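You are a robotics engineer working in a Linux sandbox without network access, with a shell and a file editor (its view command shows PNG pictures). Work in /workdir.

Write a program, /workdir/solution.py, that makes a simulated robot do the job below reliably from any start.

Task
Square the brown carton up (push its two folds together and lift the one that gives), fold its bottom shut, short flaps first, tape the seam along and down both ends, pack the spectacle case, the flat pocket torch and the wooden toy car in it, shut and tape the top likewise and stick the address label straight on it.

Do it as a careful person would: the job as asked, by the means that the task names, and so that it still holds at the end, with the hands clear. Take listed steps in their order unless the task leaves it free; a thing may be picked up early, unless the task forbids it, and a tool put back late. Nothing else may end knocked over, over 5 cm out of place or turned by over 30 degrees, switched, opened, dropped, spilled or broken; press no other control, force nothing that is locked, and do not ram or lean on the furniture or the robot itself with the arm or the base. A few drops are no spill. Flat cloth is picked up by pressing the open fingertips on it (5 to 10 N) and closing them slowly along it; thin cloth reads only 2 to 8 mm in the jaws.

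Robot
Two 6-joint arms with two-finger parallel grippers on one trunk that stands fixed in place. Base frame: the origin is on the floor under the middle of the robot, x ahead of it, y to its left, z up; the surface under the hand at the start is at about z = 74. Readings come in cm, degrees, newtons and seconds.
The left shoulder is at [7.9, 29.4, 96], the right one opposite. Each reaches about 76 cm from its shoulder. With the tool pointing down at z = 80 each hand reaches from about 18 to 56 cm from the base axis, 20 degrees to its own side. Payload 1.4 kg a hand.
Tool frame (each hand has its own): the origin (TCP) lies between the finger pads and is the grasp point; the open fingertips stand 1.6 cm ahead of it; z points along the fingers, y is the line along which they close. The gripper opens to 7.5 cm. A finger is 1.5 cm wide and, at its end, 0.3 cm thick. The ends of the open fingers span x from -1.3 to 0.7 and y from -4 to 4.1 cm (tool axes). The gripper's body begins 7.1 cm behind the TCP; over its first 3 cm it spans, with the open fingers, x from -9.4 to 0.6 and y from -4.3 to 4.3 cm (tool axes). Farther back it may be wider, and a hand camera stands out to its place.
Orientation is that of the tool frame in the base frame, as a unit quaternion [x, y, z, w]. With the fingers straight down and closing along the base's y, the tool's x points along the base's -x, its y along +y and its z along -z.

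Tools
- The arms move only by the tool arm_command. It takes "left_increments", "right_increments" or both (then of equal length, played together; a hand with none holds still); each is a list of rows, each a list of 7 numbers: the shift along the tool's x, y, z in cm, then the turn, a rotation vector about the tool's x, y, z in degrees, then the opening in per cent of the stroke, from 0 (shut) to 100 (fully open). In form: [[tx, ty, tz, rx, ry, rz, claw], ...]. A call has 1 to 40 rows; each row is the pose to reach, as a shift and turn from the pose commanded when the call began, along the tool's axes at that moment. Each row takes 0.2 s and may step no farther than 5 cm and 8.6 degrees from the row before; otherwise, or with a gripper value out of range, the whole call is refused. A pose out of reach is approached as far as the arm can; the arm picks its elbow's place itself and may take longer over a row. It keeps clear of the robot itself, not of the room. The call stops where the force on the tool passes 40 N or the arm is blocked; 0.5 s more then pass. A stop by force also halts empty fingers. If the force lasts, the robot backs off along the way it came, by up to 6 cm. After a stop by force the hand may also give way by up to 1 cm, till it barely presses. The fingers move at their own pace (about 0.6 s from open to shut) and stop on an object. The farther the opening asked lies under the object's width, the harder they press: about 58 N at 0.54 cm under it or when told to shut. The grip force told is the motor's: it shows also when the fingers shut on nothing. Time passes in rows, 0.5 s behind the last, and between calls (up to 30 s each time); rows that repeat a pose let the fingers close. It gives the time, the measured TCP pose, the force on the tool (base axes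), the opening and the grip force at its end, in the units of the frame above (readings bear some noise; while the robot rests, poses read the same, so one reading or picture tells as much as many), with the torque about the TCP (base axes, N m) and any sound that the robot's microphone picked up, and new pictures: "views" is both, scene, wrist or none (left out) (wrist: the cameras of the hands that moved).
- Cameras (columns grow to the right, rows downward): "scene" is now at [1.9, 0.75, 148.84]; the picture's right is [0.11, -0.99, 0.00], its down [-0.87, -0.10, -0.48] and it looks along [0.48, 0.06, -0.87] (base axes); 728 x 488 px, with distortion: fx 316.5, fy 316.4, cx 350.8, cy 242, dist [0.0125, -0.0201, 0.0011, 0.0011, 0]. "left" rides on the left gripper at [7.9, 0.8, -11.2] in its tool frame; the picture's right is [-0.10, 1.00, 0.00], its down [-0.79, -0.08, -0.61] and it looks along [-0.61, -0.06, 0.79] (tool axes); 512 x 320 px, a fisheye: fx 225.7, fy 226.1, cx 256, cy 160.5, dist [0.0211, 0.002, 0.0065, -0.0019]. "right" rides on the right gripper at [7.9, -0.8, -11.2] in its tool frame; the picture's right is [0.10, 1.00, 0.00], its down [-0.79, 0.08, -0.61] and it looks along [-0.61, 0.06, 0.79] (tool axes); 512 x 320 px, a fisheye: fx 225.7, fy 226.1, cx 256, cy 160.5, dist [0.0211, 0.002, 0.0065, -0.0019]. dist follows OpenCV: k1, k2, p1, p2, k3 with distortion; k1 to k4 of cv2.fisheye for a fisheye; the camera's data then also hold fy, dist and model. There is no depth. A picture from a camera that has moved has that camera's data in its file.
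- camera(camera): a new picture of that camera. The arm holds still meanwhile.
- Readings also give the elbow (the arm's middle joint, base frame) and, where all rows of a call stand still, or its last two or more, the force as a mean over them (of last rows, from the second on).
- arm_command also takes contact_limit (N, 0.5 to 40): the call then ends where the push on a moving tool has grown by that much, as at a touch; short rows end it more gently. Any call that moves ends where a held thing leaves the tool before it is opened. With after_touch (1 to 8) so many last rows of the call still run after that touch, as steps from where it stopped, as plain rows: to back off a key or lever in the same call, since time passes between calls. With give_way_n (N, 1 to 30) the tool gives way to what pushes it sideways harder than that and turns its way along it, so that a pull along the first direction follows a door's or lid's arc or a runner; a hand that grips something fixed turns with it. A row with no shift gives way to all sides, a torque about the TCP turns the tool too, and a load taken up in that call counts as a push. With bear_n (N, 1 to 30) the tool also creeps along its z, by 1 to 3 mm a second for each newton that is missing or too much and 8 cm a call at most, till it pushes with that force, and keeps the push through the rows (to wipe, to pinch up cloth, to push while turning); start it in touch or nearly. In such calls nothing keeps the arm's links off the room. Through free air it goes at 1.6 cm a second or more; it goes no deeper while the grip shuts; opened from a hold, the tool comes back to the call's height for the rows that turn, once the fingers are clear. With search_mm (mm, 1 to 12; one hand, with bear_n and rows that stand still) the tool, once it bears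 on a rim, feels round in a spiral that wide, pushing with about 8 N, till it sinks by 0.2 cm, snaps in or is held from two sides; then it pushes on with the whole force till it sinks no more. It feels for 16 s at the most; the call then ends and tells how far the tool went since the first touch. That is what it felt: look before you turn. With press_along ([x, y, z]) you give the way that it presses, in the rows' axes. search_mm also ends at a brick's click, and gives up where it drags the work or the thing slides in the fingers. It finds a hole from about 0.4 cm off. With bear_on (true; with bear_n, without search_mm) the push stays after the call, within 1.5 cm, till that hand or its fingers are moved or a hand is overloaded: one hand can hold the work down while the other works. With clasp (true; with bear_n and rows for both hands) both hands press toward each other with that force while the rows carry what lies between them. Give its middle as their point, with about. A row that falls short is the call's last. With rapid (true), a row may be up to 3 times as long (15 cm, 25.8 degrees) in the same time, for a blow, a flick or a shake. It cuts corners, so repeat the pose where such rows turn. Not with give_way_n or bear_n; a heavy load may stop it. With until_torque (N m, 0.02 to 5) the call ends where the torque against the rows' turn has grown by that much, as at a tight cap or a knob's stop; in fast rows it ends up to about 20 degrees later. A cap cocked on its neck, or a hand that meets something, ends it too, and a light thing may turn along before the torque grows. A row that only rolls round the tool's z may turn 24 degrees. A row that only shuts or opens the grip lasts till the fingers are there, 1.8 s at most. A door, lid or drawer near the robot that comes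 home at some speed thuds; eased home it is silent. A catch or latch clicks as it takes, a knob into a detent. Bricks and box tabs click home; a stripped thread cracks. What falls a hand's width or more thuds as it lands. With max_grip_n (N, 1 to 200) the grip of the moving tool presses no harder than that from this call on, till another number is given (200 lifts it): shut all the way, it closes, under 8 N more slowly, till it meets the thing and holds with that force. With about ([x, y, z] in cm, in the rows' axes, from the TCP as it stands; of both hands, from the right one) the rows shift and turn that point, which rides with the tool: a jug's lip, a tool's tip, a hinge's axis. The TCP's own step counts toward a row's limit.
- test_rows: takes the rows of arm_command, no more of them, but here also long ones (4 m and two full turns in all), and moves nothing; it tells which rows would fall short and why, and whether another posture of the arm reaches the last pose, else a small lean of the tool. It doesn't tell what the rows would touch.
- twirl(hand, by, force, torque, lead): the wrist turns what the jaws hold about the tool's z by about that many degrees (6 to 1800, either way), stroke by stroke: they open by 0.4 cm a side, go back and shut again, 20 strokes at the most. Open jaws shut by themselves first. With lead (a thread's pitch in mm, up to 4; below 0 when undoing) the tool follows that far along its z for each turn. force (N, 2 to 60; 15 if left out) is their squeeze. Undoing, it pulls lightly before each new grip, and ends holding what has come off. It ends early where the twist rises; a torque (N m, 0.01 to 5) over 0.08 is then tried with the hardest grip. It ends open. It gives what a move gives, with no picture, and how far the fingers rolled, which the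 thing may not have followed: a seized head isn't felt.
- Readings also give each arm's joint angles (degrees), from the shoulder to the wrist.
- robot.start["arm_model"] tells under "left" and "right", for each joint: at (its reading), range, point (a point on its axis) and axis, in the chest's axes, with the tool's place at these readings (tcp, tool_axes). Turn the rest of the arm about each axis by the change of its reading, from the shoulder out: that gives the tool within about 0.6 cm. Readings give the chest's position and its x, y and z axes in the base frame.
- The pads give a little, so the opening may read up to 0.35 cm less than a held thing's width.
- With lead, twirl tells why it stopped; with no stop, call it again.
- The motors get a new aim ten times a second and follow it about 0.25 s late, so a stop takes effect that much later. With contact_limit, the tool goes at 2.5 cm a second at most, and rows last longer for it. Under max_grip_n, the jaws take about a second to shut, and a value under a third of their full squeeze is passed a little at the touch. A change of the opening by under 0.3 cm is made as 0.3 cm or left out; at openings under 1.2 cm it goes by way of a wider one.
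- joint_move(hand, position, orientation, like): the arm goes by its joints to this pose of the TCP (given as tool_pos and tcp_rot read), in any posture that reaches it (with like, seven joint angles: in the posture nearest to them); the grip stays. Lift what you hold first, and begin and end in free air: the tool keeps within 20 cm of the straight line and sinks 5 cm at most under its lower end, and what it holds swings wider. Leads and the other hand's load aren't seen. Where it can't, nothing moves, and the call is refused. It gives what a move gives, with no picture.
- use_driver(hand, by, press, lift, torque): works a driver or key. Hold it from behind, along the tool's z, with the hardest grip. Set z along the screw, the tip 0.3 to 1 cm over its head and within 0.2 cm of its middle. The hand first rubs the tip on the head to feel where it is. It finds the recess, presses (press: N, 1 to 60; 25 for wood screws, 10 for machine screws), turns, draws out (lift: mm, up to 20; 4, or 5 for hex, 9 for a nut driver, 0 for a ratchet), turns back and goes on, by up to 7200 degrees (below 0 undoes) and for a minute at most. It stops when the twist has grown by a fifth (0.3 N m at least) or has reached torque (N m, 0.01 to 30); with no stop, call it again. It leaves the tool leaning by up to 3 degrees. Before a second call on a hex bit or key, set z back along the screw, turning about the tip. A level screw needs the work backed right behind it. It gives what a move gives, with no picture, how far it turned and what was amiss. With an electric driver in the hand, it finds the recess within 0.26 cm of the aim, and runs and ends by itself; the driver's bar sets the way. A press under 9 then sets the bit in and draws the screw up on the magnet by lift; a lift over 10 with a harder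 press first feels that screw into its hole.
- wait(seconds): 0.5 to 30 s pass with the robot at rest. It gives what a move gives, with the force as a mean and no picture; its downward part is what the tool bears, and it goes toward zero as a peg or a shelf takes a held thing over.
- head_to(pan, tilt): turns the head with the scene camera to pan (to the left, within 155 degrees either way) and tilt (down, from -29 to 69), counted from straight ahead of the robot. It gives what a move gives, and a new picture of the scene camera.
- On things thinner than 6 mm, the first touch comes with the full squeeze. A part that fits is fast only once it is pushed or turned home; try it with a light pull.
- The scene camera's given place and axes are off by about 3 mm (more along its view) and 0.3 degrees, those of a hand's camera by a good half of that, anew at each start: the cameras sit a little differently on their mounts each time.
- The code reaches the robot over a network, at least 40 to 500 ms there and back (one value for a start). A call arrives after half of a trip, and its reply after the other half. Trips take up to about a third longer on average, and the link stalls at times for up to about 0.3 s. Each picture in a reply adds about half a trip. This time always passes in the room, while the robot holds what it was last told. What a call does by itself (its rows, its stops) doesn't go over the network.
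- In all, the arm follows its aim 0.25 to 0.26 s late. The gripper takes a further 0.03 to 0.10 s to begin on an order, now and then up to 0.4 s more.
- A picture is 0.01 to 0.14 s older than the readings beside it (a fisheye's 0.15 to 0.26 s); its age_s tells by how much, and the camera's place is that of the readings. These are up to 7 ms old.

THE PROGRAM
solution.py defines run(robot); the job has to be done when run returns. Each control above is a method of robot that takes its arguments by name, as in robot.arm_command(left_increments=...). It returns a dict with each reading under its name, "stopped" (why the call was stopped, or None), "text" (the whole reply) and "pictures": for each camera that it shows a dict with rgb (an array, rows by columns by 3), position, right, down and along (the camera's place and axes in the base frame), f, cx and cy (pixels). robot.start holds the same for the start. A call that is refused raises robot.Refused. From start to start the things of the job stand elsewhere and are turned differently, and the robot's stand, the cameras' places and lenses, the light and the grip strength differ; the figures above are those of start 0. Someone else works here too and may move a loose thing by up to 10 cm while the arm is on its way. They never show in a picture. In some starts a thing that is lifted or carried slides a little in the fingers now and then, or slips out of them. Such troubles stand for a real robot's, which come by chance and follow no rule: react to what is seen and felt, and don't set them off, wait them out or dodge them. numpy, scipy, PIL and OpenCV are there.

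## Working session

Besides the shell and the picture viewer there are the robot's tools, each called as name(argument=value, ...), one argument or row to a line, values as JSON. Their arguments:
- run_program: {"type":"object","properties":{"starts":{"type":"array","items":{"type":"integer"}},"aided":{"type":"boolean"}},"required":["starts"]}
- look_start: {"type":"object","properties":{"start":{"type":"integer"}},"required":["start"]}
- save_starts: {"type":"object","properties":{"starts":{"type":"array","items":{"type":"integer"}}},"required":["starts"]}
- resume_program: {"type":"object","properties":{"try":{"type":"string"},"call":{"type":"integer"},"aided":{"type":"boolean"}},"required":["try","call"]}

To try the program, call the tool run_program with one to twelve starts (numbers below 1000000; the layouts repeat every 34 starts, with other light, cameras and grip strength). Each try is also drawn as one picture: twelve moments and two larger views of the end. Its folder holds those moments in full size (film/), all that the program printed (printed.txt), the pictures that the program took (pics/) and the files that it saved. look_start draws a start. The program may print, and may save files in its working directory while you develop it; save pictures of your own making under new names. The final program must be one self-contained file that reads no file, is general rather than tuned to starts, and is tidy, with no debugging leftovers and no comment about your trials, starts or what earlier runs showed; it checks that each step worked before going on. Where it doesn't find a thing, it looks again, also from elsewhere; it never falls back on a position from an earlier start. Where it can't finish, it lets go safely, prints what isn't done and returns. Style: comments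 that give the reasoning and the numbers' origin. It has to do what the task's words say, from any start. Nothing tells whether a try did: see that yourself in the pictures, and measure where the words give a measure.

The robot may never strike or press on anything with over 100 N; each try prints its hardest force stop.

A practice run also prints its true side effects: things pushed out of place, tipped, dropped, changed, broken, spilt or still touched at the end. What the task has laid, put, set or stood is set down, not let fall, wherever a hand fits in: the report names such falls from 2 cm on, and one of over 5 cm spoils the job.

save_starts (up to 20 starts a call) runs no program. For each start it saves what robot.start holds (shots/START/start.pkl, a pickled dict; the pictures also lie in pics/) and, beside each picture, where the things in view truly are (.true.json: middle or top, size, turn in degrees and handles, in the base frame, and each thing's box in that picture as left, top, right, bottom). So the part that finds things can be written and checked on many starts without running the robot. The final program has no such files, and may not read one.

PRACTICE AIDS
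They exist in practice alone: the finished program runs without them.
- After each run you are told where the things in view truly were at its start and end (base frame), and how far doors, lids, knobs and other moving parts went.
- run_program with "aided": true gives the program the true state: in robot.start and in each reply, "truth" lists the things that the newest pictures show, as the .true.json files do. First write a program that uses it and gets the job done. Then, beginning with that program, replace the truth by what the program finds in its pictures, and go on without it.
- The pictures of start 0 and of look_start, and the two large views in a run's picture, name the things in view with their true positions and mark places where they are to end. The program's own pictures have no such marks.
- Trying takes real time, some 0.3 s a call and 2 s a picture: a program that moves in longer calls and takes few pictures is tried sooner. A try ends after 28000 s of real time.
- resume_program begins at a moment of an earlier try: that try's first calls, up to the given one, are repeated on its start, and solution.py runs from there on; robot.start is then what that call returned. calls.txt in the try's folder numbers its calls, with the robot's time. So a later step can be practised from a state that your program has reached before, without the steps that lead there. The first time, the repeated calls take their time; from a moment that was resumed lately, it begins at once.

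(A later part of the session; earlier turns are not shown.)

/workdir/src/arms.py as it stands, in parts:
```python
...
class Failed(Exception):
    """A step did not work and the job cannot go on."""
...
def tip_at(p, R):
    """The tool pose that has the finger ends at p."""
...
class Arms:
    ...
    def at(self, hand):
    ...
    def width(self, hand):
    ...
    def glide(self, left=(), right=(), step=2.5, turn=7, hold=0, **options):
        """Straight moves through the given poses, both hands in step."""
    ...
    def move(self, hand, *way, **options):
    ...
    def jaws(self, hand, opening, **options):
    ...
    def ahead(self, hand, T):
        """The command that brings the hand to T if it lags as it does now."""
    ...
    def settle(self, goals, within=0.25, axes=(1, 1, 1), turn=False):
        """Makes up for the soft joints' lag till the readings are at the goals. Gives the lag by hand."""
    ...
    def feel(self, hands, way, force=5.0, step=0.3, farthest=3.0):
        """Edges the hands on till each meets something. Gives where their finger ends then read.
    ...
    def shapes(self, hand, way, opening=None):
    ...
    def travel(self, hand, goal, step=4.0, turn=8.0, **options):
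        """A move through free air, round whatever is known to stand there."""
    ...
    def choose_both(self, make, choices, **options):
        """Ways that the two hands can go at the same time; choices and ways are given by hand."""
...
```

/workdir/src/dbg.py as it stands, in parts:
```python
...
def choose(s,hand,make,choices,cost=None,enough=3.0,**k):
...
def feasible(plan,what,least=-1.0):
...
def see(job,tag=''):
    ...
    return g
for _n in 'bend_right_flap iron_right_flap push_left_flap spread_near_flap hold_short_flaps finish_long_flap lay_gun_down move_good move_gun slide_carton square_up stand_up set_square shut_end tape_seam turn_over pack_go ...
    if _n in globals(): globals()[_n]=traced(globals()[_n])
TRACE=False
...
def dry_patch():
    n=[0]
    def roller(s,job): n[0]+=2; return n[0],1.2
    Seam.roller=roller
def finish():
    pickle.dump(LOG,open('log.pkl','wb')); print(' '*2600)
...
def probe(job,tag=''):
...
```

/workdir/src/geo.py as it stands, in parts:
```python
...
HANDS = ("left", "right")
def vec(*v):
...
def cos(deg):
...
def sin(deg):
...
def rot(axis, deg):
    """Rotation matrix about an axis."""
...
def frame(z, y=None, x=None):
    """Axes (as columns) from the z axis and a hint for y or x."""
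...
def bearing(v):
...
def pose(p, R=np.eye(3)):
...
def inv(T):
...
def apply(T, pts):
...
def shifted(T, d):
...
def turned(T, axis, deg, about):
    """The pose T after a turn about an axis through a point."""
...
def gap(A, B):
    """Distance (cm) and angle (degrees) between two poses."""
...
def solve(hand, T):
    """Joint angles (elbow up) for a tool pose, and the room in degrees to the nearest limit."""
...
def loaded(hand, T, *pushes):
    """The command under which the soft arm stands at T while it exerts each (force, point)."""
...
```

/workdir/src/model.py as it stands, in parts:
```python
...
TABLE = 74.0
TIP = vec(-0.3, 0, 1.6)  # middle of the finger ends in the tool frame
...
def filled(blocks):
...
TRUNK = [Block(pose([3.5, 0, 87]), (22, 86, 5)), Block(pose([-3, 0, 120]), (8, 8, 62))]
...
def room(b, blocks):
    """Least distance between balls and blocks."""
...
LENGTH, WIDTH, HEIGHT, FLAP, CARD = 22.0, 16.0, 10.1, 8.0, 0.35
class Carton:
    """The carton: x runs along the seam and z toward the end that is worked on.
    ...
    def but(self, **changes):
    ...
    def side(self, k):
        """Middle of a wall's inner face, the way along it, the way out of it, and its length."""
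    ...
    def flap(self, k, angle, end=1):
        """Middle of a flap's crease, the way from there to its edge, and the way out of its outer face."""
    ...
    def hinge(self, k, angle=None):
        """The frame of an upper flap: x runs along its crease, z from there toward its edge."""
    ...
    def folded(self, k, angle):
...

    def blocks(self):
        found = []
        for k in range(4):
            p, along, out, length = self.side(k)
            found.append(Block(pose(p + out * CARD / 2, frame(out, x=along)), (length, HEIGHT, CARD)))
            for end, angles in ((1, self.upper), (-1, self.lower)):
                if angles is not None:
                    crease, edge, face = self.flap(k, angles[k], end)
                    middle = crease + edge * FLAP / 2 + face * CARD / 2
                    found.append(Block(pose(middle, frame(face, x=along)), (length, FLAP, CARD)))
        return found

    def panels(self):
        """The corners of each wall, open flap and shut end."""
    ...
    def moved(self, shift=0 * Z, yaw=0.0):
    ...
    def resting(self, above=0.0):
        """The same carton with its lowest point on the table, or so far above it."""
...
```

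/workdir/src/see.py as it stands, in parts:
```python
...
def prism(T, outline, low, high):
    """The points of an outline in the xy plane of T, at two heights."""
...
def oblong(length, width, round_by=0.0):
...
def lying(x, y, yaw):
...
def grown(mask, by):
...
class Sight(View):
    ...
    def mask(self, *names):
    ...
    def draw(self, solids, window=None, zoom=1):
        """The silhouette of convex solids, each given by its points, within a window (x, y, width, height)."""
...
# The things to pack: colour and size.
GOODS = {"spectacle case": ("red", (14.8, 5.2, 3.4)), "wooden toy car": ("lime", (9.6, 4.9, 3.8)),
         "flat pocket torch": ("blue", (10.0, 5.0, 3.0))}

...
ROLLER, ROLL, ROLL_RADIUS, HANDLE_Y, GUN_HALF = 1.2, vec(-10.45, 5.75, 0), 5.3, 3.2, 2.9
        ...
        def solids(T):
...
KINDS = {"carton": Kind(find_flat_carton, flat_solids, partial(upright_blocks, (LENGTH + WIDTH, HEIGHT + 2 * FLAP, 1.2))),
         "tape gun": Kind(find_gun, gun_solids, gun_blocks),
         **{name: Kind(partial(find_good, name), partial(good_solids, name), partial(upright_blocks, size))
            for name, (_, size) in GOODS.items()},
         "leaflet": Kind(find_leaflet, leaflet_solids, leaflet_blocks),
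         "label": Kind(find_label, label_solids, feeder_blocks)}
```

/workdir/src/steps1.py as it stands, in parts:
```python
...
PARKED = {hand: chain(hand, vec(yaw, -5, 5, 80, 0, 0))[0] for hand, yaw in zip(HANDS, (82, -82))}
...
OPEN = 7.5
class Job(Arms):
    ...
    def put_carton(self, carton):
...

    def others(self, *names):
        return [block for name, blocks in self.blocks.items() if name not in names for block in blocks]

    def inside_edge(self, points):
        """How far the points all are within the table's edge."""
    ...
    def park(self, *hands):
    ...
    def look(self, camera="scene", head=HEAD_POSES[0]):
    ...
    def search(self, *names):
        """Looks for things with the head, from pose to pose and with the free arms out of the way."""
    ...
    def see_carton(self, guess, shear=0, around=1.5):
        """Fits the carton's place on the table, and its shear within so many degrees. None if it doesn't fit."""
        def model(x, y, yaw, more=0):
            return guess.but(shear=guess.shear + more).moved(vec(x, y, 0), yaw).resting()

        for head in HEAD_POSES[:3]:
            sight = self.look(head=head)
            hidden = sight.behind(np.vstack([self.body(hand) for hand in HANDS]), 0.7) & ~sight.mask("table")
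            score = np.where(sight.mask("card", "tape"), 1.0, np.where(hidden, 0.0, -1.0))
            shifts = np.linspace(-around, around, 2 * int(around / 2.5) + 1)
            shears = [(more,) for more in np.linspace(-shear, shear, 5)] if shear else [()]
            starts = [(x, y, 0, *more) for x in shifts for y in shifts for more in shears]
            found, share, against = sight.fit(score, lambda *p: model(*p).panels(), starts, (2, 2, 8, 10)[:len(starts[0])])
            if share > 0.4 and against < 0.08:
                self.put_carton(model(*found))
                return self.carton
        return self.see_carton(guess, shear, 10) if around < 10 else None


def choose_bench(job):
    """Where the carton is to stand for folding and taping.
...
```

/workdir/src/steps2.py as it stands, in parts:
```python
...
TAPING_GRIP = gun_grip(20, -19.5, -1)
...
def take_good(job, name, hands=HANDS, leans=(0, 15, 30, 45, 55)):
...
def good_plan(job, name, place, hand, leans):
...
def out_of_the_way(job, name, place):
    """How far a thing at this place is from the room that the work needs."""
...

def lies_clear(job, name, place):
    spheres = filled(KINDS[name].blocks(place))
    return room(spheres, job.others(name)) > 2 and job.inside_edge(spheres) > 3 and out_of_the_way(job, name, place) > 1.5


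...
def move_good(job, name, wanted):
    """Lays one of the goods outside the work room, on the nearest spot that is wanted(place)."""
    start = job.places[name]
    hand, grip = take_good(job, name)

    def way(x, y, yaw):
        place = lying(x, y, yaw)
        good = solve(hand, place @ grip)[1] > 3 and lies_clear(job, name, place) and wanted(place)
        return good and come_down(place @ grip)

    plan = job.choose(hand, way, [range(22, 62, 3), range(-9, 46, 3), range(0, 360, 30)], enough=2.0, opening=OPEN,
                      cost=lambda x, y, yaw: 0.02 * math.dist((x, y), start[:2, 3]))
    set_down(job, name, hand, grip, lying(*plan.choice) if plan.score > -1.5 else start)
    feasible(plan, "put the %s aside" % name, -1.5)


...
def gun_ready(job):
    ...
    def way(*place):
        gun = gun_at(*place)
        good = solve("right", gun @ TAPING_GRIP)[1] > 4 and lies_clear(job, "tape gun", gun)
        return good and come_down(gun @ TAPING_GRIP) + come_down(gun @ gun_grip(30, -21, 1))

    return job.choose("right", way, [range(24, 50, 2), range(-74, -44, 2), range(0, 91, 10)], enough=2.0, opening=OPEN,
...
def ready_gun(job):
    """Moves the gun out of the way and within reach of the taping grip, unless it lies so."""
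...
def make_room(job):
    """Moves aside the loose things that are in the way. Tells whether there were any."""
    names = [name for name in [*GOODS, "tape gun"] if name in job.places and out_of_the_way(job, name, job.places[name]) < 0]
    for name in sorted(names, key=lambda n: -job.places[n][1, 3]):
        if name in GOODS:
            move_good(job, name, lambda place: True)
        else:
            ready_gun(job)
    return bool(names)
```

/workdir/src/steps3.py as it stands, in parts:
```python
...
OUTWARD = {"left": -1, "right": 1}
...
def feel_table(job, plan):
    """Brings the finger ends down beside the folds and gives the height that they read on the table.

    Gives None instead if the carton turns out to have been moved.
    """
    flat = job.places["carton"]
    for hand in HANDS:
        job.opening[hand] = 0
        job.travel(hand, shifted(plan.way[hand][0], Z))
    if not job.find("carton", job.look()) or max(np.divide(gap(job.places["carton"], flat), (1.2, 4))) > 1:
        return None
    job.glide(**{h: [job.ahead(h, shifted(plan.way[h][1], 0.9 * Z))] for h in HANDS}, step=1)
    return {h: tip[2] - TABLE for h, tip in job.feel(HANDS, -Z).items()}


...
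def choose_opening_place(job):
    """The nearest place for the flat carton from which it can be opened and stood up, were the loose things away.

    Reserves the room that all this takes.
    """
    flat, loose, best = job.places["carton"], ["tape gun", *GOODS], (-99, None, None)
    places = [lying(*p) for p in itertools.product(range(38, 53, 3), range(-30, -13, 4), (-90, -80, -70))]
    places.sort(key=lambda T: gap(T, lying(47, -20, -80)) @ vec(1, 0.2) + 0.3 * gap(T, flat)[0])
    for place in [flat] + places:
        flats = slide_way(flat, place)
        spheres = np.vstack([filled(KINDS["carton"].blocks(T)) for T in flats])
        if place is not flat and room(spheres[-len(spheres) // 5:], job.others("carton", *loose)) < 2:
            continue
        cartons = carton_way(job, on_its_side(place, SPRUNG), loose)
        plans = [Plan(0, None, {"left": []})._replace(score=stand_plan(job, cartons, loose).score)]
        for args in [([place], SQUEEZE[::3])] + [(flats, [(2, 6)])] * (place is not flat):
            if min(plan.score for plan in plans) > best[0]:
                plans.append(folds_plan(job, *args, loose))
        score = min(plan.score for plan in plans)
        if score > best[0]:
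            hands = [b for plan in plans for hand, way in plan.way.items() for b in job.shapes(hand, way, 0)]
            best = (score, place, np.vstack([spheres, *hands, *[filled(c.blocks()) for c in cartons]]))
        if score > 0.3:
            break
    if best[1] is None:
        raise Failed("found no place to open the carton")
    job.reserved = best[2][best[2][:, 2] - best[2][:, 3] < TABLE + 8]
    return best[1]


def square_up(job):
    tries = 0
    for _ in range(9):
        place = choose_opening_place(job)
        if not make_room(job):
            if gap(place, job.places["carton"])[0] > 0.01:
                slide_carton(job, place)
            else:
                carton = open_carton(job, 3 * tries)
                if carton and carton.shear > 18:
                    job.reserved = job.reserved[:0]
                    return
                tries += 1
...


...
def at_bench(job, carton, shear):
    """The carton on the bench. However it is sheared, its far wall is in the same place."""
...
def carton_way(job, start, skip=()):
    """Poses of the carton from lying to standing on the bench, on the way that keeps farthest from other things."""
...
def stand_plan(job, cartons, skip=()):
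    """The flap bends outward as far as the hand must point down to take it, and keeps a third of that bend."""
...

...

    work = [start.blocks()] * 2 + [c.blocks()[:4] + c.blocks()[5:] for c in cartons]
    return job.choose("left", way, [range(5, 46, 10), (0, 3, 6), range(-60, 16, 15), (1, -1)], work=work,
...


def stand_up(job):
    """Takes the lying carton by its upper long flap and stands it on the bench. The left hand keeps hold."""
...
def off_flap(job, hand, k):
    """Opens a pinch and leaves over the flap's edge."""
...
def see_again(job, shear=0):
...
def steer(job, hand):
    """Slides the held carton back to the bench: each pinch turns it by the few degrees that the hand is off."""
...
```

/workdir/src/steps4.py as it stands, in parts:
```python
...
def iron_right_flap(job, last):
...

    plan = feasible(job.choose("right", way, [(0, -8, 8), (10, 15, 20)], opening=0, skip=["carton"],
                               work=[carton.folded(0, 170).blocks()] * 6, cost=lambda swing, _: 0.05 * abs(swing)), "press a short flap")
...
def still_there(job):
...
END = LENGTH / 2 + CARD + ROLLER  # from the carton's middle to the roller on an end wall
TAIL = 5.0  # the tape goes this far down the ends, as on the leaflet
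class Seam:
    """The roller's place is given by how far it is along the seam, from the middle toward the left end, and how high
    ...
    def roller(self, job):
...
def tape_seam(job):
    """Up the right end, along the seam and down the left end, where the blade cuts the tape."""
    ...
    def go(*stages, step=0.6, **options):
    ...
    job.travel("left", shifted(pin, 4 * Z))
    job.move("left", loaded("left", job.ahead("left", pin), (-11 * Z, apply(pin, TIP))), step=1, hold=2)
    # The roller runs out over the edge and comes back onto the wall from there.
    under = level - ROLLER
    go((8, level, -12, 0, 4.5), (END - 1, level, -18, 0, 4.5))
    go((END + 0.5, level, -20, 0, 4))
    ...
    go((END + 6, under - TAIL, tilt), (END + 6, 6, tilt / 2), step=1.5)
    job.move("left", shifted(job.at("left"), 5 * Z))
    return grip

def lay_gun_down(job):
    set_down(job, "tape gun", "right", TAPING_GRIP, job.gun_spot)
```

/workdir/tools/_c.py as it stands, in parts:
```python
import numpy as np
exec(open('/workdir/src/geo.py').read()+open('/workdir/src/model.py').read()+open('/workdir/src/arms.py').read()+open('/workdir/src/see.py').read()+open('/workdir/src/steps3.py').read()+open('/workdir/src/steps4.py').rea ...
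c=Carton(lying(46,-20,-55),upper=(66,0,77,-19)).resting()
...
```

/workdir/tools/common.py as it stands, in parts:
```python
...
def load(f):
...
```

```bash
cd /workdir; python3 - <<'E'
s=open('src/steps4.py').read()
old=s[s.index("    under = level - ROLLER\n"):s.index("    job.move(\"left\", shifted(job.at(\"left\"), 5 * Z))\n    return grip")]
new='''    under, end = level - ROLLER, END + np.clip(wall + END, -1.5, 1.5)
    go((7, level, -12, 0, 4.5), (end - 1.5, level, -18, 0, 4.5))
    go((end, level, -20, 0, 4))
    go((end + 1.5, under - 0.3, -25), (end + 1.5, under - 1.2, lean))
    go((end, under - 1.2, lean, -3), hold=2)
    end = seam.roller(job)[0]
    go((end, under - 1.2, lean, -4), (end, under - TAIL, lean, -4))
    for tilt in range(lean + 8, -5, 6):
        go((end, under - TAIL, tilt, -3.5))
        if "snap" in job.now["text"]:
            break
    go((end + 6, under - TAIL, tilt), (end + 6, 6, tilt / 2), step=1.5)
'''
s=s.replace(old,new).replace("(-11 * Z, apply(pin, TIP))","(-16 * Z, apply(pin, TIP))")
open('src/steps4.py','w').write(s)
s=open('src/model.py').read()
s=s.replace('''    def blocks(self):
        found = []''','''    def blocks(self, held=None):
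        """The walls and the open flaps, without an upper flap that is held."""
        found = []''').replace('''                if angles is not None:
                    crease, edge, face = self.flap(k, angles[k], end)
                    middle''','''                if angles is not None and (end, k) != (1, held):
                    crease, edge, face = self.flap(k, angles[k], end)
                    middle''')
open('src/model.py','w').write(s)
s=open('src/steps3.py').read()
s=s.replace("[c.blocks()[:4] + c.blocks()[5:] for c in cartons]","[c.blocks(held=1) for c in cartons]")
open('src/steps3.py','w').write(s)
s=open('src/steps2.py').read()
s=s.replace('''def lies_clear(job, name, place):
    spheres = filled(KINDS[name].blocks(place))
    return room(spheres, job.others(name)) > 2 and job.inside_edge(spheres) > 3 and out_of_the_way(job, name, place) > 1.5
''','''def lies_clear(job, name, place):
    spheres = filled(KINDS[name].blocks(place))
    return room(spheres, job.others(name)) > 2 and job.inside_edge(spheres) > 3
''').replace('''"""Lays one of the goods outside the work room, on the nearest spot that is wanted(place)."""''','''"""Lays one of the goods on the nearest free spot that is wanted(place)."""''').replace('''move_good(job, name, lambda place: True)''','''move_good(job, name, lambda place: out_of_the_way(job, name, place) > 1.5)''').replace('''        good = solve("right", gun @ TAPING_GRIP)[1] > 4 and lies_clear(job, "tape gun", gun)
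''','''        good = solve("right", gun @ TAPING_GRIP)[1] > 4 and lies_clear(job, "tape gun", gun)
        good = good and out_of_the_way(job, "tape gun", gun) > 1.5
''')
open('src/steps2.py','w').write(s)
E
cat > src/steps5.py <<'E'


# ---------------------------------------------------------------- turning over
CLASP_OPENING = 6.0  # both finger ends then lie on a wall of 10 cm


def end_grip(hand, pitch, inward, flip):
    """The finger ends side by side on an end wall, in the carton's frame, about level with its centre of mass."""
    out = OUTWARD[hand] * X
    R = frame(cos(inward) * (cos(pitch) * Y - sin(pitch) * Z) - sin(inward) * out, x=-flip * out)
    return pose(out * (LENGTH / 2 + CARD) - 0.5 * Z - R @ (TIP + flip * X), R)


def toppling(carton, x, y, yaw):
    """Poses of the carton from standing on its open flaps to lying at that place with them toward the robot."""
    shift, turn = vec(x, y, 0) - carton.middle, yaw - bearing(carton.seam)
    tilted = [carton.but(T=turned(carton.T, carton.seam, -angle, carton.middle)) for angle in (0, *range(0, 91, 15), 90)]
    shares, heights = (0, *np.linspace(0, 1, 7), 1), (0, *[1.5] * 7, 0)
    return [c.moved(shift * t, turn * t).resting(up) for c, t, up in zip(tilted, shares, heights)]


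def from_other_end(carton):
    return Carton(carton.T @ pose(0 * Z, rot(X, 180)), carton.shear, carton.lower, carton.upper)


def clasp_plan(job, cartons, skip=()):
    def way(hand, *choice):
        grip, outside = end_grip(hand, *choice), pose(3 * OUTWARD[hand] * X)
        held = [c.T @ grip for c in cartons]
        return [cartons[0].T @ outside @ grip, *held, shifted(cartons[-1].T @ outside @ grip, 4 * Z)]

    return job.choose_both(way, [range(0, 51, 10), range(15, 76, 10), (1, -1)], opening=CLASP_OPENING, enough=2.5,
                           cost=lambda pitch, inward, flip: 0.01 * abs(inward - 45), skip=["carton", *skip],
                           work=[c.blocks() for c in cartons[:1] + cartons + cartons[-1:]])


def choose_lying_place(job):
    """Where to lay the carton down so that it can be stood up again, were the loose things away.

    Reserves the room that this takes.
    """
    loose, best = ["tape gun", *GOODS], (-99, None, None)
    places = itertools.product(range(38, 51, 4), range(-27, -6, 4), (-75, -90, -105))
    for place in sorted(places, key=lambda p: math.dist(p, (44, -18, -88))):
        down = toppling(job.carton, *place)
        up = carton_way(job, from_other_end(down[-1]), loose)
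        spheres = np.vstack([filled(c.blocks()) for c in down[2:] + up[:-1]])
        score = min(room(spheres, job.others("carton", *loose) + TRUNK) - 0.5, job.inside_edge([down[-1].middle]) - 7)
        plans = []
        for plan in (lambda: clasp_plan(job, down, loose), lambda: stand_plan(job, up, loose)):
            if score > best[0]:
                plans.append(plan())
                score = min(score, plans[-1].score)
        if score > best[0]:
            ways = [*plans[0].way.items(), ("left", plans[1].way)]
            best = (score, place, np.vstack([spheres, *[b for hand, way in ways for b in job.shapes(hand, way, OPEN)]]))
        if score > 0.5:
            break
    if best[1] is None:
        raise Failed("found no place to turn the carton over")
    job.reserve(best[2])
    return best[1]


def lay_over(job, place, force):
    """Clasps the carton between the hands, lifts it and lays it on its far wall."""
    cartons = toppling(job.carton, *place)
    plan = feasible(clasp_plan(job, cartons), "clasp the carton", -2)
    for hand in HANDS:
        job.opening[hand] = CLASP_OPENING
        job.travel(hand, plan.way[hand][0])
    if not still_there(job):
        return
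    lag = job.settle({hand: plan.way[hand][0] for hand in HANDS}, 0.4)

    def follow(stages, **options):
        def command(hand, carton, push):
            T = shifted(carton.T @ end_grip(hand, *plan.choice[hand]), lag[hand])
            return loaded(hand, T, (-push * OUTWARD[hand] * carton.seam, apply(T, TIP)))

        job.glide(**{hand: [command(hand, *stage) for stage in stages] for hand in HANDS}, **options)

    follow([(cartons[0], 0), (cartons[0], force)], step=0.8, hold=2)
    if TRACE: probe(job, 'clasped')
    follow([(c, force) for c in cartons[1:]], step=1, turn=4, hold=1)
    if TRACE: probe(job, 'laid')
    follow([(cartons[-1], 0)], step=0.6)
    job.glide(**{hand: plan.way[hand][-1:] for hand in HANDS}, step=1.5)
    job.put_carton(from_other_end(cartons[-1]))


def turn_over(job):
    """A quarter turn between the hands, and another one by a flap."""
    place = choose_lying_place(job)
    make_room(job)
    lay_over(job, place, 12)
    job.reserve()
    see_again(job)
    job.park("right")
    stand_up(job)
    steer(job, "left")
    grip = inv(job.carton.hinge(1)) @ job.aim["left"]
    job.put_carton(job.carton.folded(1, 0))
    job.move("left", job.carton.hinge(1) @ grip, step=1.2, turn=4)
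    off_flap(job, "left", 1)
    job.park("left")
    see_again(job)


# ---------------------------------------------------------------- packing
def in_carton(carton, along, across, height, tilt=0.0):
    """The hand pointing down into the carton with its camera toward the left end and its finger ends at that height over
    the bottom. It is 20.2 cm long, so it fits no other way. A tilt takes the finger ends toward the far wall."""
    p = carton.middle + along * carton.seam + across * carton.across + (height - HEIGHT / 2) * Z
    return tip_at(p, rot(carton.seam, tilt) @ frame(-Z, x=-carton.seam))


def packing_way(carton, across, height, tilt, ease):
    """The hand goes in with room on the fingers' side. Then it shifts till they touch the flap there, which leaves all
    the spare 1.8 cm to the camera, whatever the errors. Over the carton it leans as far as the arm's reach asks."""
    rim = HEIGHT + FLAP
    return [in_carton(carton, -0.5, 0, rim + 3.5, ease), in_carton(carton, -0.5, 0, rim - 4, ease / 3),
            in_carton(carton, -0.5, 0, rim - 8.5), in_carton(carton, 2.0, 0, rim - 8.5), in_carton(carton, 1.6, 0, height + 6),
            in_carton(carton, 1.4, across, height + 4.5, tilt), in_carton(carton, 1.4, across, height + 1, tilt)]


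# Where each thing goes: how far from the middle toward the far wall, on how high a bed, and the hand's tilt. The hand is
# too long to reach the carton's ends, so there are two lanes only and the torch lies on the case.
PACKING = {"spectacle case": (3.7, 0, 10), "wooden toy car": (-3.7, 0, -10), "flat pocket torch": (3.4, 3.4, 3)}


def shows_inside(job, name):
    sight = job.look("right")
    mouth = prism(job.carton.T, oblong(LENGTH - 2, WIDTH - 2), -3, 0)
    return np.count_nonzero(sight.mask(GOODS[name][0]) & (sight.draw([mouth]) > 0)) > 150


@again_if_lost
def pack_good(job, name):
    def upright(place):
        return good_plan(job, name, place, "right", (0, 6)).score > 0.3

    for _ in range(3):
        if not upright(job.places[name]):
            move_good(job, name, upright)
    job.park("left")
    take_good(job, name, ["right"], (0, 6))
    across, bed, tilt = PACKING[name]
    for _ in range(4):
        plan = feasible(job.choose("right", lambda ease: packing_way(job.carton, across, bed + 1.3, tilt, ease), [range(0, 31, 6)],
                                   cost=lambda ease: 0.04 * ease, enough=2.0, opening=job.width("right"), skip=["carton"]),
                        "reach into the carton")
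        job.travel("right", plan.way[0], step=3, turn=6)
        if still_there(job):
            break
    job.settle({"right": plan.way[0]}, turn=True)
    job.move("right", *[job.ahead("right", T) for T in plan.way[1:3]], step=1.5, turn=4)
    job.move("right", *[job.ahead("right", T) for T in plan.way[3:]], step=1.2, turn=4)
    if TRACE: probe(job, 'inside')
    job.feel(["right"], -Z, farthest=2.2)
    if TRACE: probe(job, 'down')
    job.jaws("right", job.width("right") + (1.0 if name != "wooden toy car" else 1.4), max_grip_n=200)
    job.load["right"] = job.load["right"][:0]
    job.move("right", *plan.way[-2:-4:-1], in_carton(job.carton, 1.2, 0, 11), *plan.way[1::-1], step=1.5, turn=4)
    if not shows_inside(job, name):
        raise Failed("the %s does not show in the carton" % name)
E
python3 - <<'E'
s=open('/workdir/src/steps1.py').read()
s=s.replace('''    def others(self''','''    def reserve(self, spheres=np.zeros((0, 4))):
        self.reserved = spheres[spheres[:, 2] - spheres[:, 3] < TABLE + 8]

    def others(self''')
open('/workdir/src/steps1.py','w').write(s)
s=open('/workdir/src/steps3.py').read()
s=s.replace("job.reserved = best[2][best[2][:, 2] - best[2][:, 3] < TABLE + 8]","job.reserve(best[2])").replace("job.reserved = job.reserved[:0]","job.reserve()")
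open('/workdir/src/steps3.py','w').write(s)
s=open('/workdir/src/dbg.py').read()
s=s.replace("tape_seam turn_over","tape_seam lay_over turn_over")
open('/workdir/src/dbg.py','w').write(s)
E
cat > src/e33.py <<'E'
def main(job):
    job.search(*KINDS); job.bench=choose_bench(job); job.put_carton(at_bench(job,Carton(job.bench,upper=None),90))
    make_room(job); ready_gun(job); job.park(*HANDS); print('  plan 0 start')
    turn_over(job)
    for n in PACKING: pack_good(job,n)
E
./build e33; LIM=5 ./py tools/dry.py -v 3 | grep -v tip | cut -c1-150
```

```text
3: t141 calls 63 cpu 3 bench 46 -20 -55 moves 2
   plan 1.8 lay the tape gun ready (44, -66, 20) r q5=107@0=2.2
   plan 1.8 move the tape gun (20, -21, 1) r reach@2=2.4
   == moved tape gun #12 t24 cpu0
   plan 0 start
   plan 2.2 clasp the carton ((30, 55, -1), (10, 15, 1)) l work4/ball10@5=2.5 r q3=73@10=2.9
   == lay_over #19 t52 cpu1
   plan 1.0 stand the carton up (45, 3, -60, -1) l own@0=2.6
   == stand_up #24 t70 cpu2
   == turn_over #29 t82 cpu2
   plan 2.0 reach the spectacle case (-1, 0, 0, 0) l flat pocket torch@1=5.1
   plan 1.7 put the spectacle case aside (43, 6, 120) l carton@0=2.4
   == moved spectacle case #39 t100 cpu2
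   plan 1.7 reach the spectacle case (-1, 0, 0, 0) r reach@0=1.7
   plan 1.8 reach into the carton (6,) r q3=76@0=2.3
   FAILED AttributeError("'NoneType' object has no attribute 'mask'") ['pack_good:1990', 'shows_inside:1960']
```

```bash
cd /workdir; python3 - <<'E'
s=open('/workdir/src/dbg.py').read()
s=s.replace("    Seam.roller=roller\n","    Seam.roller=roller; globals().update(shows_inside=lambda job,name:True)\n")
open('/workdir/src/dbg.py','w').write(s)
E
./build e33; LIM=5 ./py tools/dry.py -v 3 | grep -v tip | cut -c1-150 | tail -12
cat > src/e34.py <<'E'
def main(job):
    global TRACE; TRACE=1; KEEP['plans']=1
    if job.carton.upper is None:
        if job.width('left')>2 and gap(job.aim['left'],PARKED['left'])[0]>5: tape_seam(job); lay_gun_down(job); job.park(*HANDS); see(job,'taped')
        turn_over(job)
    for n in PACKING:
        if n in job.places: pack_good(job,n)
    job.park(*HANDS); see(job,'end')
E
./build e34 056 shut_end
```

```text
   plan 1.7 reach the spectacle case (-1, 0, 0, 0) r reach@0=1.7
   plan 1.8 reach into the carton (6,) r q3=76@0=2.3
   == moved spectacle case #58 t141 cpu3
   plan 2.0 reach the wooden toy car (1, 0, 0, 0) r reach@0=3.7
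   plan 1.8 reach into the carton (6,) r q3=76@0=2.3
   == moved wooden toy car #76 t177 cpu3
   plan 1.1 reach the flat pocket torch (1, 0, 0, 0) l label@1=1.1
   plan 1.8 put the flat pocket torch aside (43, 6, 300) l carton@0=2.4
   == moved flat pocket torch #86 t199 cpu4
   plan 1.7 reach the flat pocket torch (1, 0, 0, 0) r reach@0=1.7
   plan 1.8 reach into the carton (6,) r q3=76@0=2.3
   == moved flat pocket torch #105 t235 cpu4resume try 056_start3 call 110 (logidx 56)
```

resume_program(
  try="056_start3",
  call=110,
  aided=true,
)

```text
start 3: the program ran to its end; ended at 421 s after 67 calls; force stops 0; side effects: none; picture: runs/057_start3/film.png
truly, at the start (base frame, cm): brown carton middle [47.0, -17.0, 74.2], turned -90.0 degrees; spectacle case middle [41.6, 19.4, 75.7], turned -20.0 degrees; brown carton inside top [42.5, -17.0, 82.3], turned -90.0 degrees; flat pocket torch middle [54.1, 8.8, 75.5], turned -91.0 degrees; wooden toy car middle [31.1, 7.2, 75.9], turned 86.0 degrees; address label middle [66.5, 8.0, 81.5], turned -90.0 degrees; brown carton front bottom flap middle [37.9, -17.0, 74.2], turned to 0.0 degrees (shut 90.0, open 0.0); brown carton left bottom flap middle [38.3, -14.0, 74.8], turned to 0.0 degrees (shut 90.0, open 0.0); brown carton back bottom flap middle [37.9, -33.0, 75.1], turned to 0.0 degrees (shut 90.0, open 0.0); brown carton left wall middle [47.0, -14.0, 74.8], turned to 2.0 degrees (shut 90.0, open 0.0); brown carton back wall middle [47.0, -33.0, 75.1], turned to 178.0 degrees (shut 90.0, open 0.0); brown carton left top flap middle [55.7, -14.0, 74.8], turned to 0.0 degrees (shut 90.0, open 0.0); brown carton front top flap middle [56.1, -17.0, 74.2], turned to 0.0 degrees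 (shut 90.0, open 0.0); brown carton back top flap middle [56.1, -33.0, 75.1], turned to 0.0 degrees (shut 90.0, open 0.0)
truly, at the end (base frame, cm): brown carton front top flap middle [43.5, -18.2, 78.0], turned to -0.2 degrees (shut 90.0, open 0.0); brown carton right top flap middle [50.5, -30.2, 78.4], turned to 0.8 degrees (shut 90.0, open 0.0)
truly, parts that move: brown carton front bottom flap turns from 90 (shut) to 0 (open) degrees: 0 at the start, -39.3 to 90.3 on the way, 90.2 at the end; brown carton left bottom flap turns from 90 (shut) to 0 (open) degrees: 0 at the start, -0.2 to 126.3 on the way, 90 at the end; brown carton back bottom flap turns from 90 (shut) to 0 (open) degrees: 0 at the start, -1.5 to 90.3 on the way, 90.2 at the end; brown carton left wall turns from 90 (shut) to 0 (open) degrees: 2 at the start, 2 to 89.7 on the way, 89.6 at the end; brown carton back wall turns from 90 (shut) to 0 (open) degrees: 178 at the start, 90.3 to 178 on the way, 90.4 at the end; brown carton left top flap turns from 90 (shut) to 0 (open) degrees: 0 at the start, -0.7 to 0 on the way, -0.2 at the end; brown carton front top flap turns from 90 (shut) to 0 (open) degrees: 0 at the start, -0.8 to 3.2 on the way, -0.2 at the end; brown carton back top flap turns from 90 (shut) to 0 (open) degrees: 0 at the start, -0.8 to 1.5 on the way, 0 at the end
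```

```bash
cd /workdir; ./show 057 150 100
```

```text
## 057_start3
   seen [ 45.1 -20.   87. ] -53 90 moved [-0.8 -0.2] err [-0.2  0.5 -0. ] 0 true shear [89.7] tilt 90
  plan 1.1 hold the carton for the tape (2, 20, -95, -45) l mate@1=1.2
   go [-12.5  -5.    8.    3. ] [-13.7  -4.9]   rip
   go [-12.5  -1.6   8.    3. ] [-13.6  -1.6]   rip
   go [-12.5  -1.2   8.    3. ] [-13.5  -1.1]  
   go [-12.5  -0.8   8.    3. ] [-12.9  -0.3]   rip
   go [-12.5  -0.4   8.    3. ] [-10.5   0.2]  
   heard 15 rip, rip, rip
   go [-4.  -0.4 -3.   0.   5. ] [-5.   0.2]   rip, rip, rip
   heard 16 rip, rip
   go [  1.    0.2 -10.    0.    4.5] [0.6 0.3]   rip, rip
   heard 20 rip, rip
   go [  9.9   0.2 -18.    0.    4.5] [10.6 -1.3]   rip, rip
   go [ 11.4   0.2 -20.    0.    4. ] [11.9 -1.2]  
   go [ 12.9  -2.2 -52. ] [13.2 -2.2]  
   go [ 11.4  -2.2 -52.   -3. ] [10.  -1.4]  
   go [ 10.  -6. -52.  -4.] [ 9.9 -5.6]   rip
   heard 25 snap
   go [ 10.   -6.  -44.   -3.5] [ 9.8 -5.7]   snap
   go [ 16.   6. -22.] [15.9  6.4]  
   TRUTH  [38.6, -25.6, 87.1] -53.0 90 walls 90 - - bot 90 - 90 90 top -1 1 1 -
== tape_seam #28 t342 cpu2
   TRUTH  [38.6, -25.6, 87.1] -53.0 90 walls 90 90 - bot 90 90 90 90 top -1 1 1 -
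== lay_gun_down #35 t357 cpu2
   TRUTH taped [38.6, -25.6, 87.1] -53.0 90 walls - - - bot - - - - top - - - -
  plan 2.2 clasp the carton ((40, 55, -1), (10, 15, 1)) l work4/ball3@5=2.5 r q4=73@0=2.8
   seen [ 45.  -20.4  87. ] -52 90 moved [-0.1 -0.3] err [-0.1  0.3 -0. ] 1 true shear [89.6] tilt 90
   TRUTH clasped [38.1, -25.3, 87.2] -50.0 90 walls 90 90 - bot 90 90 90 90 top -1 1 1 -
       l tip [ 38.3 -10.8  86.3] lag [-0.2  2.1 -1.8] F [-7. 10.  1.]
       r tip [ 52.3 -29.4  86.4] lag [ 2.  -1.5 -0.8] F [ 6. -8.  1.]
   TRUTH laid [37.5, -19.1, 87.1] -90.0 90 walls 90 90 - bot 90 90 90 90 top 0 1 1 -
       l tip [40.9 -7.4 82.1] lag [-0.3  1.3 -1. ] F [-3. 11.  1.]
       r tip [ 41.1 -30.7  82.3] lag [ 0.  -2.3 -1.2] F [-0. -9.  1.]
   TRUTH  [37.5, -19.1, 87.1] -90.0 90 walls 90 90 - bot 90 90 90 90 top 0 1 1 -
== lay_over #48 t393 cpu3
   seen [ 50.6 -19.4  82.3] -90 90 moved [ 8.6 -0.4] err [13.1 -0.3  3.4] 0 true shear [89.6] tilt 90
  plan 1.6 stand the carton up (15, 3, -60, -1) l own@0=2.2
   seen [ 50.2 -19.3  82.3] -90 87 moved [-0.4  0.1] err [12.7 -0.6  3.4] 0 true shear [89.6] tilt 90
  plan 1.6 stand the carton up (15, 3, -60, -1) l own@0=2.0
   seen [ 53.6 -19.4  82.3] -93 87 moved [ 3.3 -0.1] err [12.8 -1.3  3.4] 1 true shear [89.6] tilt 90
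  plan 1.8 stand the carton up (5, 3, -60, -1) l q3=-76@0=2.2
   seen [ 53.5 -19.4  82.3] -93 87 moved [-0.  0.] err [12.8 -1.2  3.4] 1 true shear [89.6] tilt 90
  plan 1.8 stand the carton up (5, 3, -60, -1) l q3=-76@0=2.2
   seen [ 56.3 -19.6  82.3] -95 87 moved [ 2.8 -0.2] err [12.8 -1.7  3.4] 1 true shear [89.6] tilt 90
FAILED Failed("cannot get hold of the carton's flap") ['turn_over:1925', 'stand_up:1462']
```

```bash
cd /workdir; ls runs/057*/film; ls runs/057*/pics | grep png | tail -12 | tr '\n' ' '; ./py tools/mont.py view/a.png $(ls runs/057*/pics/*scene.png | tail -11 | head -4) -c 2 -s 1.6 --crop 200 100 580 340
```

```text
00_134s.png
01_162s.png
02_183s.png
03_220s.png
04_265s.png
05_302s.png
06_336s.png
07_367s.png
08_389s.png
09_401s.png
10_411s.png
11_421s.png
181_scene.png 184_scene.png 187_scene.png 189_scene.png 191_scene.png 194_scene.png 195_scene.png 198_scene.png 204_scene.png 206_scene.png 212_scene.png 213_scene.png 
```

View /workdir/view/a.png

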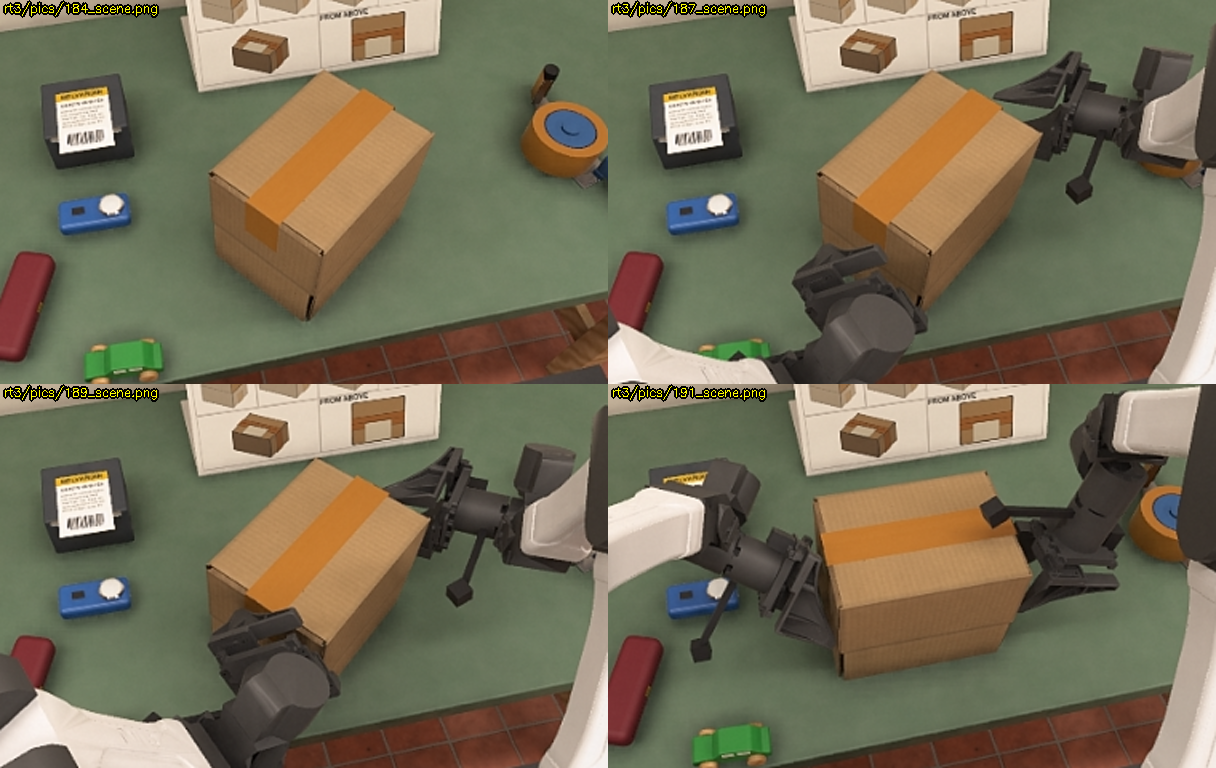

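```bash
cd /workdir
python3 - <<'E'
s=open('/workdir/src/steps5.py').read()
old=s[s.index("CLASP_OPENING = 6.0"):s.index("def toppling")]
new='''# Between two finger ends the carton swings as on an axle. This point of the end walls is level with its centre of mass
# and 5.3 cm nearer, so that the carton comes to hang with its far wall down.
AXLE = vec(0, -5.3, -1.0)


def end_grip(hand, pitch, inward, flip):
    """The closed finger ends on an end wall, in the carton's frame."""
    out = OUTWARD[hand] * X
    R = frame(cos(inward) * (cos(pitch) * Y - sin(pitch) * Z) - sin(inward) * out, x=-flip * out)
    return pose(AXLE + out * (LENGTH / 2 + CARD) - R @ (TIP + flip * X), R)


'''
s=s.replace(old,new).replace("opening=CLASP_OPENING","opening=0").replace("job.opening[hand] = CLASP_OPENING","job.opening[hand] = 0")
open('/workdir/src/steps5.py','w').write(s)
s=open('/workdir/src/steps1.py').read()
s=s.replace('''            if share > 0.4 and against < 0.08:
''','''            drawn = sight.draw(model(*found).panels())
            known = [solid for name, T in self.places.items() for solid in KINDS[name].solids(T)]
            beside = sight.mask("card") & grown(drawn, 20) & ~grown(drawn | sight.draw(known), 2)
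            if TRACE: print("      fit %.2f %.2f %.3f" % (share, against, beside.sum() / drawn.sum()))
            if share > 0.4 and against < 0.08 and beside.sum() < 0.06 * drawn.sum():
''')
open('/workdir/src/steps1.py','w').write(s)
s=open('/workdir/src/steps5.py').read()
s=s.replace('''    follow([(c, force) for c in cartons[1:]], step=1, turn=4, hold=1)
''','''    for c in cartons[1:-1]:
        follow([(c, force)], step=1, turn=4); see(job)
    follow([(c, force) for c in cartons[-1:]], step=1, turn=4, hold=1)
''')
open('/workdir/src/steps5.py','w').write(s)
E
./build e33; LIM=5 ./py tools/dry.py -v 3 | grep -v tip | cut -c1-150 | grep -e clasp -e stand -e FAIL; ./build e34 057 lay_gun_down; sed -i 's/if job.width(.left.)>2 and gap(job.aim\[.left.\],PARKED\[.left.\])\[0\]>5: tape_seam(job); lay_gun_down(job); job.park/job.park/' src/e34.py; ./build e34 057 lay_gun_down
```

```text
   plan 0.6 clasp the carton ((50, 65, -1), (10, 15, 1)) l own@0=2.6 r q3=83@10=0.9
   plan 1.0 stand the carton up (45, 3, -60, -1) l own@0=2.6
   == stand_up #31 t75 cpu1resume try 057_start3 call 145 (logidx 35)
resume try 057_start3 call 145 (logidx 35)
```

resume_program(
  try="057_start3",
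  call=145,
  aided=true,
)

```text
start 3: the program ran to its end; ended at 419 s after 34 calls; force stops 0; side effects: none; picture: runs/058_start3/film.png
truly, at the start (base frame, cm): brown carton middle [47.0, -17.0, 74.2], turned -90.0 degrees; spectacle case middle [41.6, 19.4, 75.7], turned -20.0 degrees; brown carton inside top [42.5, -17.0, 82.3], turned -90.0 degrees; flat pocket torch middle [54.1, 8.8, 75.5], turned -91.0 degrees; wooden toy car middle [31.1, 7.2, 75.9], turned 86.0 degrees; address label middle [66.5, 8.0, 81.5], turned -90.0 degrees; brown carton front bottom flap middle [37.9, -17.0, 74.2], turned to 0.0 degrees (shut 90.0, open 0.0); brown carton left bottom flap middle [38.3, -14.0, 74.8], turned to 0.0 degrees (shut 90.0, open 0.0); brown carton back bottom flap middle [37.9, -33.0, 75.1], turned to 0.0 degrees (shut 90.0, open 0.0); brown carton left wall middle [47.0, -14.0, 74.8], turned to 2.0 degrees (shut 90.0, open 0.0); brown carton back wall middle [47.0, -33.0, 75.1], turned to 178.0 degrees (shut 90.0, open 0.0); brown carton left top flap middle [55.7, -14.0, 74.8], turned to 0.0 degrees (shut 90.0, open 0.0); brown carton front top flap middle [56.1, -17.0, 74.2], turned to 0.0 degrees (shut 90.0, open 0.0); brown carton back top flap middle [56.1, -33.0, 75.1], turned to 0.0 degrees (shut 90.0, open 0.0)
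truly, at the end (base frame, cm): brown carton middle [36.9, -35.4, 87.1], turned -24.0 degrees; brown carton back bottom flap middle [42.9, -23.7, 94.7], turned to 52.0 degrees (shut 90.0, open 0.0); brown carton front bottom flap middle [38.2, -32.4, 94.7], turned to 52.5 degrees (shut 90.0, open 0.0); brown carton left bottom flap middle [34.0, -25.3, 91.9], turned to 88.8 degrees (shut 90.0, open 0.0); brown carton back wall middle [44.2, -20.7, 87.1], turned to 92.4 degrees (shut 90.0, open 0.0); brown carton left wall middle [30.3, -23.4, 87.1], turned to 87.6 degrees (shut 90.0, open 0.0); brown carton back top flap middle [44.2, -20.8, 78.0], turned to 0.5 degrees (shut 90.0, open 0.0); brown carton left top flap middle [30.3, -23.4, 78.4], turned to -0.7 degrees (shut 90.0, open 0.0); brown carton front top flap middle [36.9, -35.4, 78.0], turned to -0.2 degrees (shut 90.0, open 0.0)
truly, parts that move: brown carton front bottom flap turns from 90 (shut) to 0 (open) degrees: 0 at the start, 0 to 90.3 on the way, 52.5 at the end; brown carton left bottom flap turns from 90 (shut) to 0 (open) degrees: 0 at the start, 0 to 90 on the way, 88.8 at the end; brown carton back bottom flap turns from 90 (shut) to 0 (open) degrees: 0 at the start, 0 to 90.2 on the way, 52 at the end; brown carton left wall turns from 90 (shut) to 0 (open) degrees: 2 at the start, 2 to 89.7 on the way, 87.6 at the end; brown carton back wall turns from 90 (shut) to 0 (open) degrees: 178 at the start, 90.3 to 178 on the way, 92.4 at the end; brown carton left top flap turns from 90 (shut) to 0 (open) degrees: 0 at the start, -0.7 to 0 on the way, -0.7 at the end; brown carton front top flap turns from 90 (shut) to 0 (open) degrees: 0 at the start, -1.9 to 0.9 on the way, -0.2 at the end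; brown carton back top flap turns from 90 (shut) to 0 (open) degrees: 0 at the start, 0 to 1.2 on the way, 0.5 at the end
```

```bash
cd /workdir; ./show 058 150 40; head -8 runs/058*/calls.txt | cut -c1-200; ls runs/058*/pics | wc -l
```

```text
## 058_start3
   TRUTH taped [38.3, -25.7, 87.1] -53.0 90 walls - - - bot - - - - top - - - -
  plan 0.6 clasp the carton ((50, 65, -1), (10, 15, 1)) l own@0=1.6 r q3=83@10=0.9
      fit 0.86 0.03 0.049
   seen [ 40.6 -26.6  87. ] -26 90 moved [-4.5 -6.6] err [ 0.   0.1 -0. ] 0 true shear [87.6] tilt 90
   TRUTH  [36.9, -34.1, 87.1] -26.0 90 walls 88 92 - bot 89 89 52 52 top -1 1 -2 1
== lay_over #7 t379 cpu1
      fit 0.87 0.03 0.049
   seen [ 40.6 -26.6  87. ] -26 90 moved [-0. -0.] err [ 0.   0.1 -0. ] 0 true shear [87.6] tilt 90
  plan 1.9 stand the carton up (5, 0, -60, -1) l reach@0=2.1
      fit 0.95 0.03 0.047
   seen [ 40.5 -27.8  87. ] -24 87 moved [-0.1 -1.1] err [-0.2  0.4 -0. ] 0 true shear [87.6] tilt 90
  plan 1.8 stand the carton up (5, 3, -60, -1) l reach@0=3.1
      fit 0.88 0.03 0.037
   seen [ 40.5 -27.7  87. ] -24 87 moved [-0.  0.] err [-0.2  0.4 -0. ] 0 true shear [87.6] tilt 90
  plan 1.8 stand the carton up (5, 3, -60, -1) l reach@0=3.1
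      fit 0.89 0.03 0.037
   seen [ 40.4 -27.7  87. ] -24 87 moved [-0. -0.] err [-0.2  0.4 -0. ] 0 true shear [87.6] tilt 90
  plan 1.8 stand the carton up (5, 3, -60, -1) l reach@0=3.2
      fit 0.88 0.03 0.038
   seen [ 40.4 -27.7  87. ] -24 87 moved [0. 0.] err [-0.2  0.4 -0. ] 0 true shear [87.6] tilt 90
FAILED Failed("cannot get hold of the carton's flap") ['turn_over:1933', 'stand_up:1466']
1 3.0 s arm_command
2 6.2 s arm_command
3 7.5 s head_to
4 13.9 s arm_command
5 17.1 s arm_command
6 17.2 s camera
7 20.0 s arm_command
8 21.2 s arm_command
20
```

```bash
cd /workdir; ./py tools/mont.py view/a.png runs/058*/film/*.png -c 4 -s 0.5 --crop 100 0 728 400
```

```text
(no output)
```

View /workdir/view/a.png

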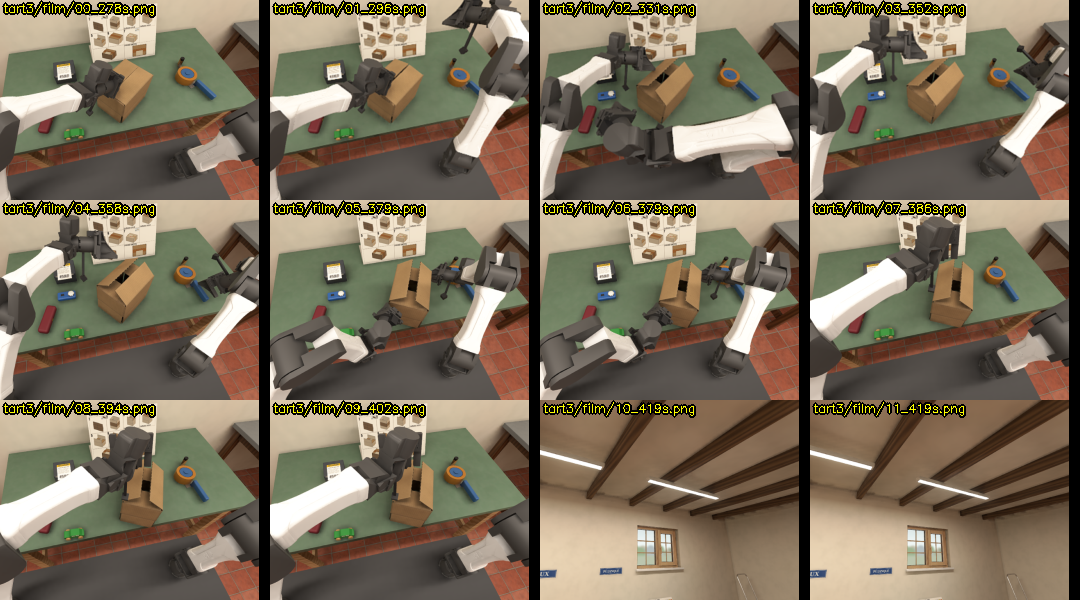

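```bash
cd /workdir
cat > src/e34.py <<'E'
def main(job):
    global TRACE; TRACE=1; KEEP['plans']=1
    if job.carton.upper is None:
        if not KEEP.get('taped'): TRACE=0; tape_seam(job); KEEP['taped']=1; lay_gun_down(job); TRACE=1
        job.park(*HANDS); turn_over(job)
    for n in PACKING:
        if n in job.places: pack_good(job,n)
    job.park(*HANDS); see(job,'end')
E
./build e34 056 shut_end
```

```text
resume try 056_start3 call 110 (logidx 56)
```

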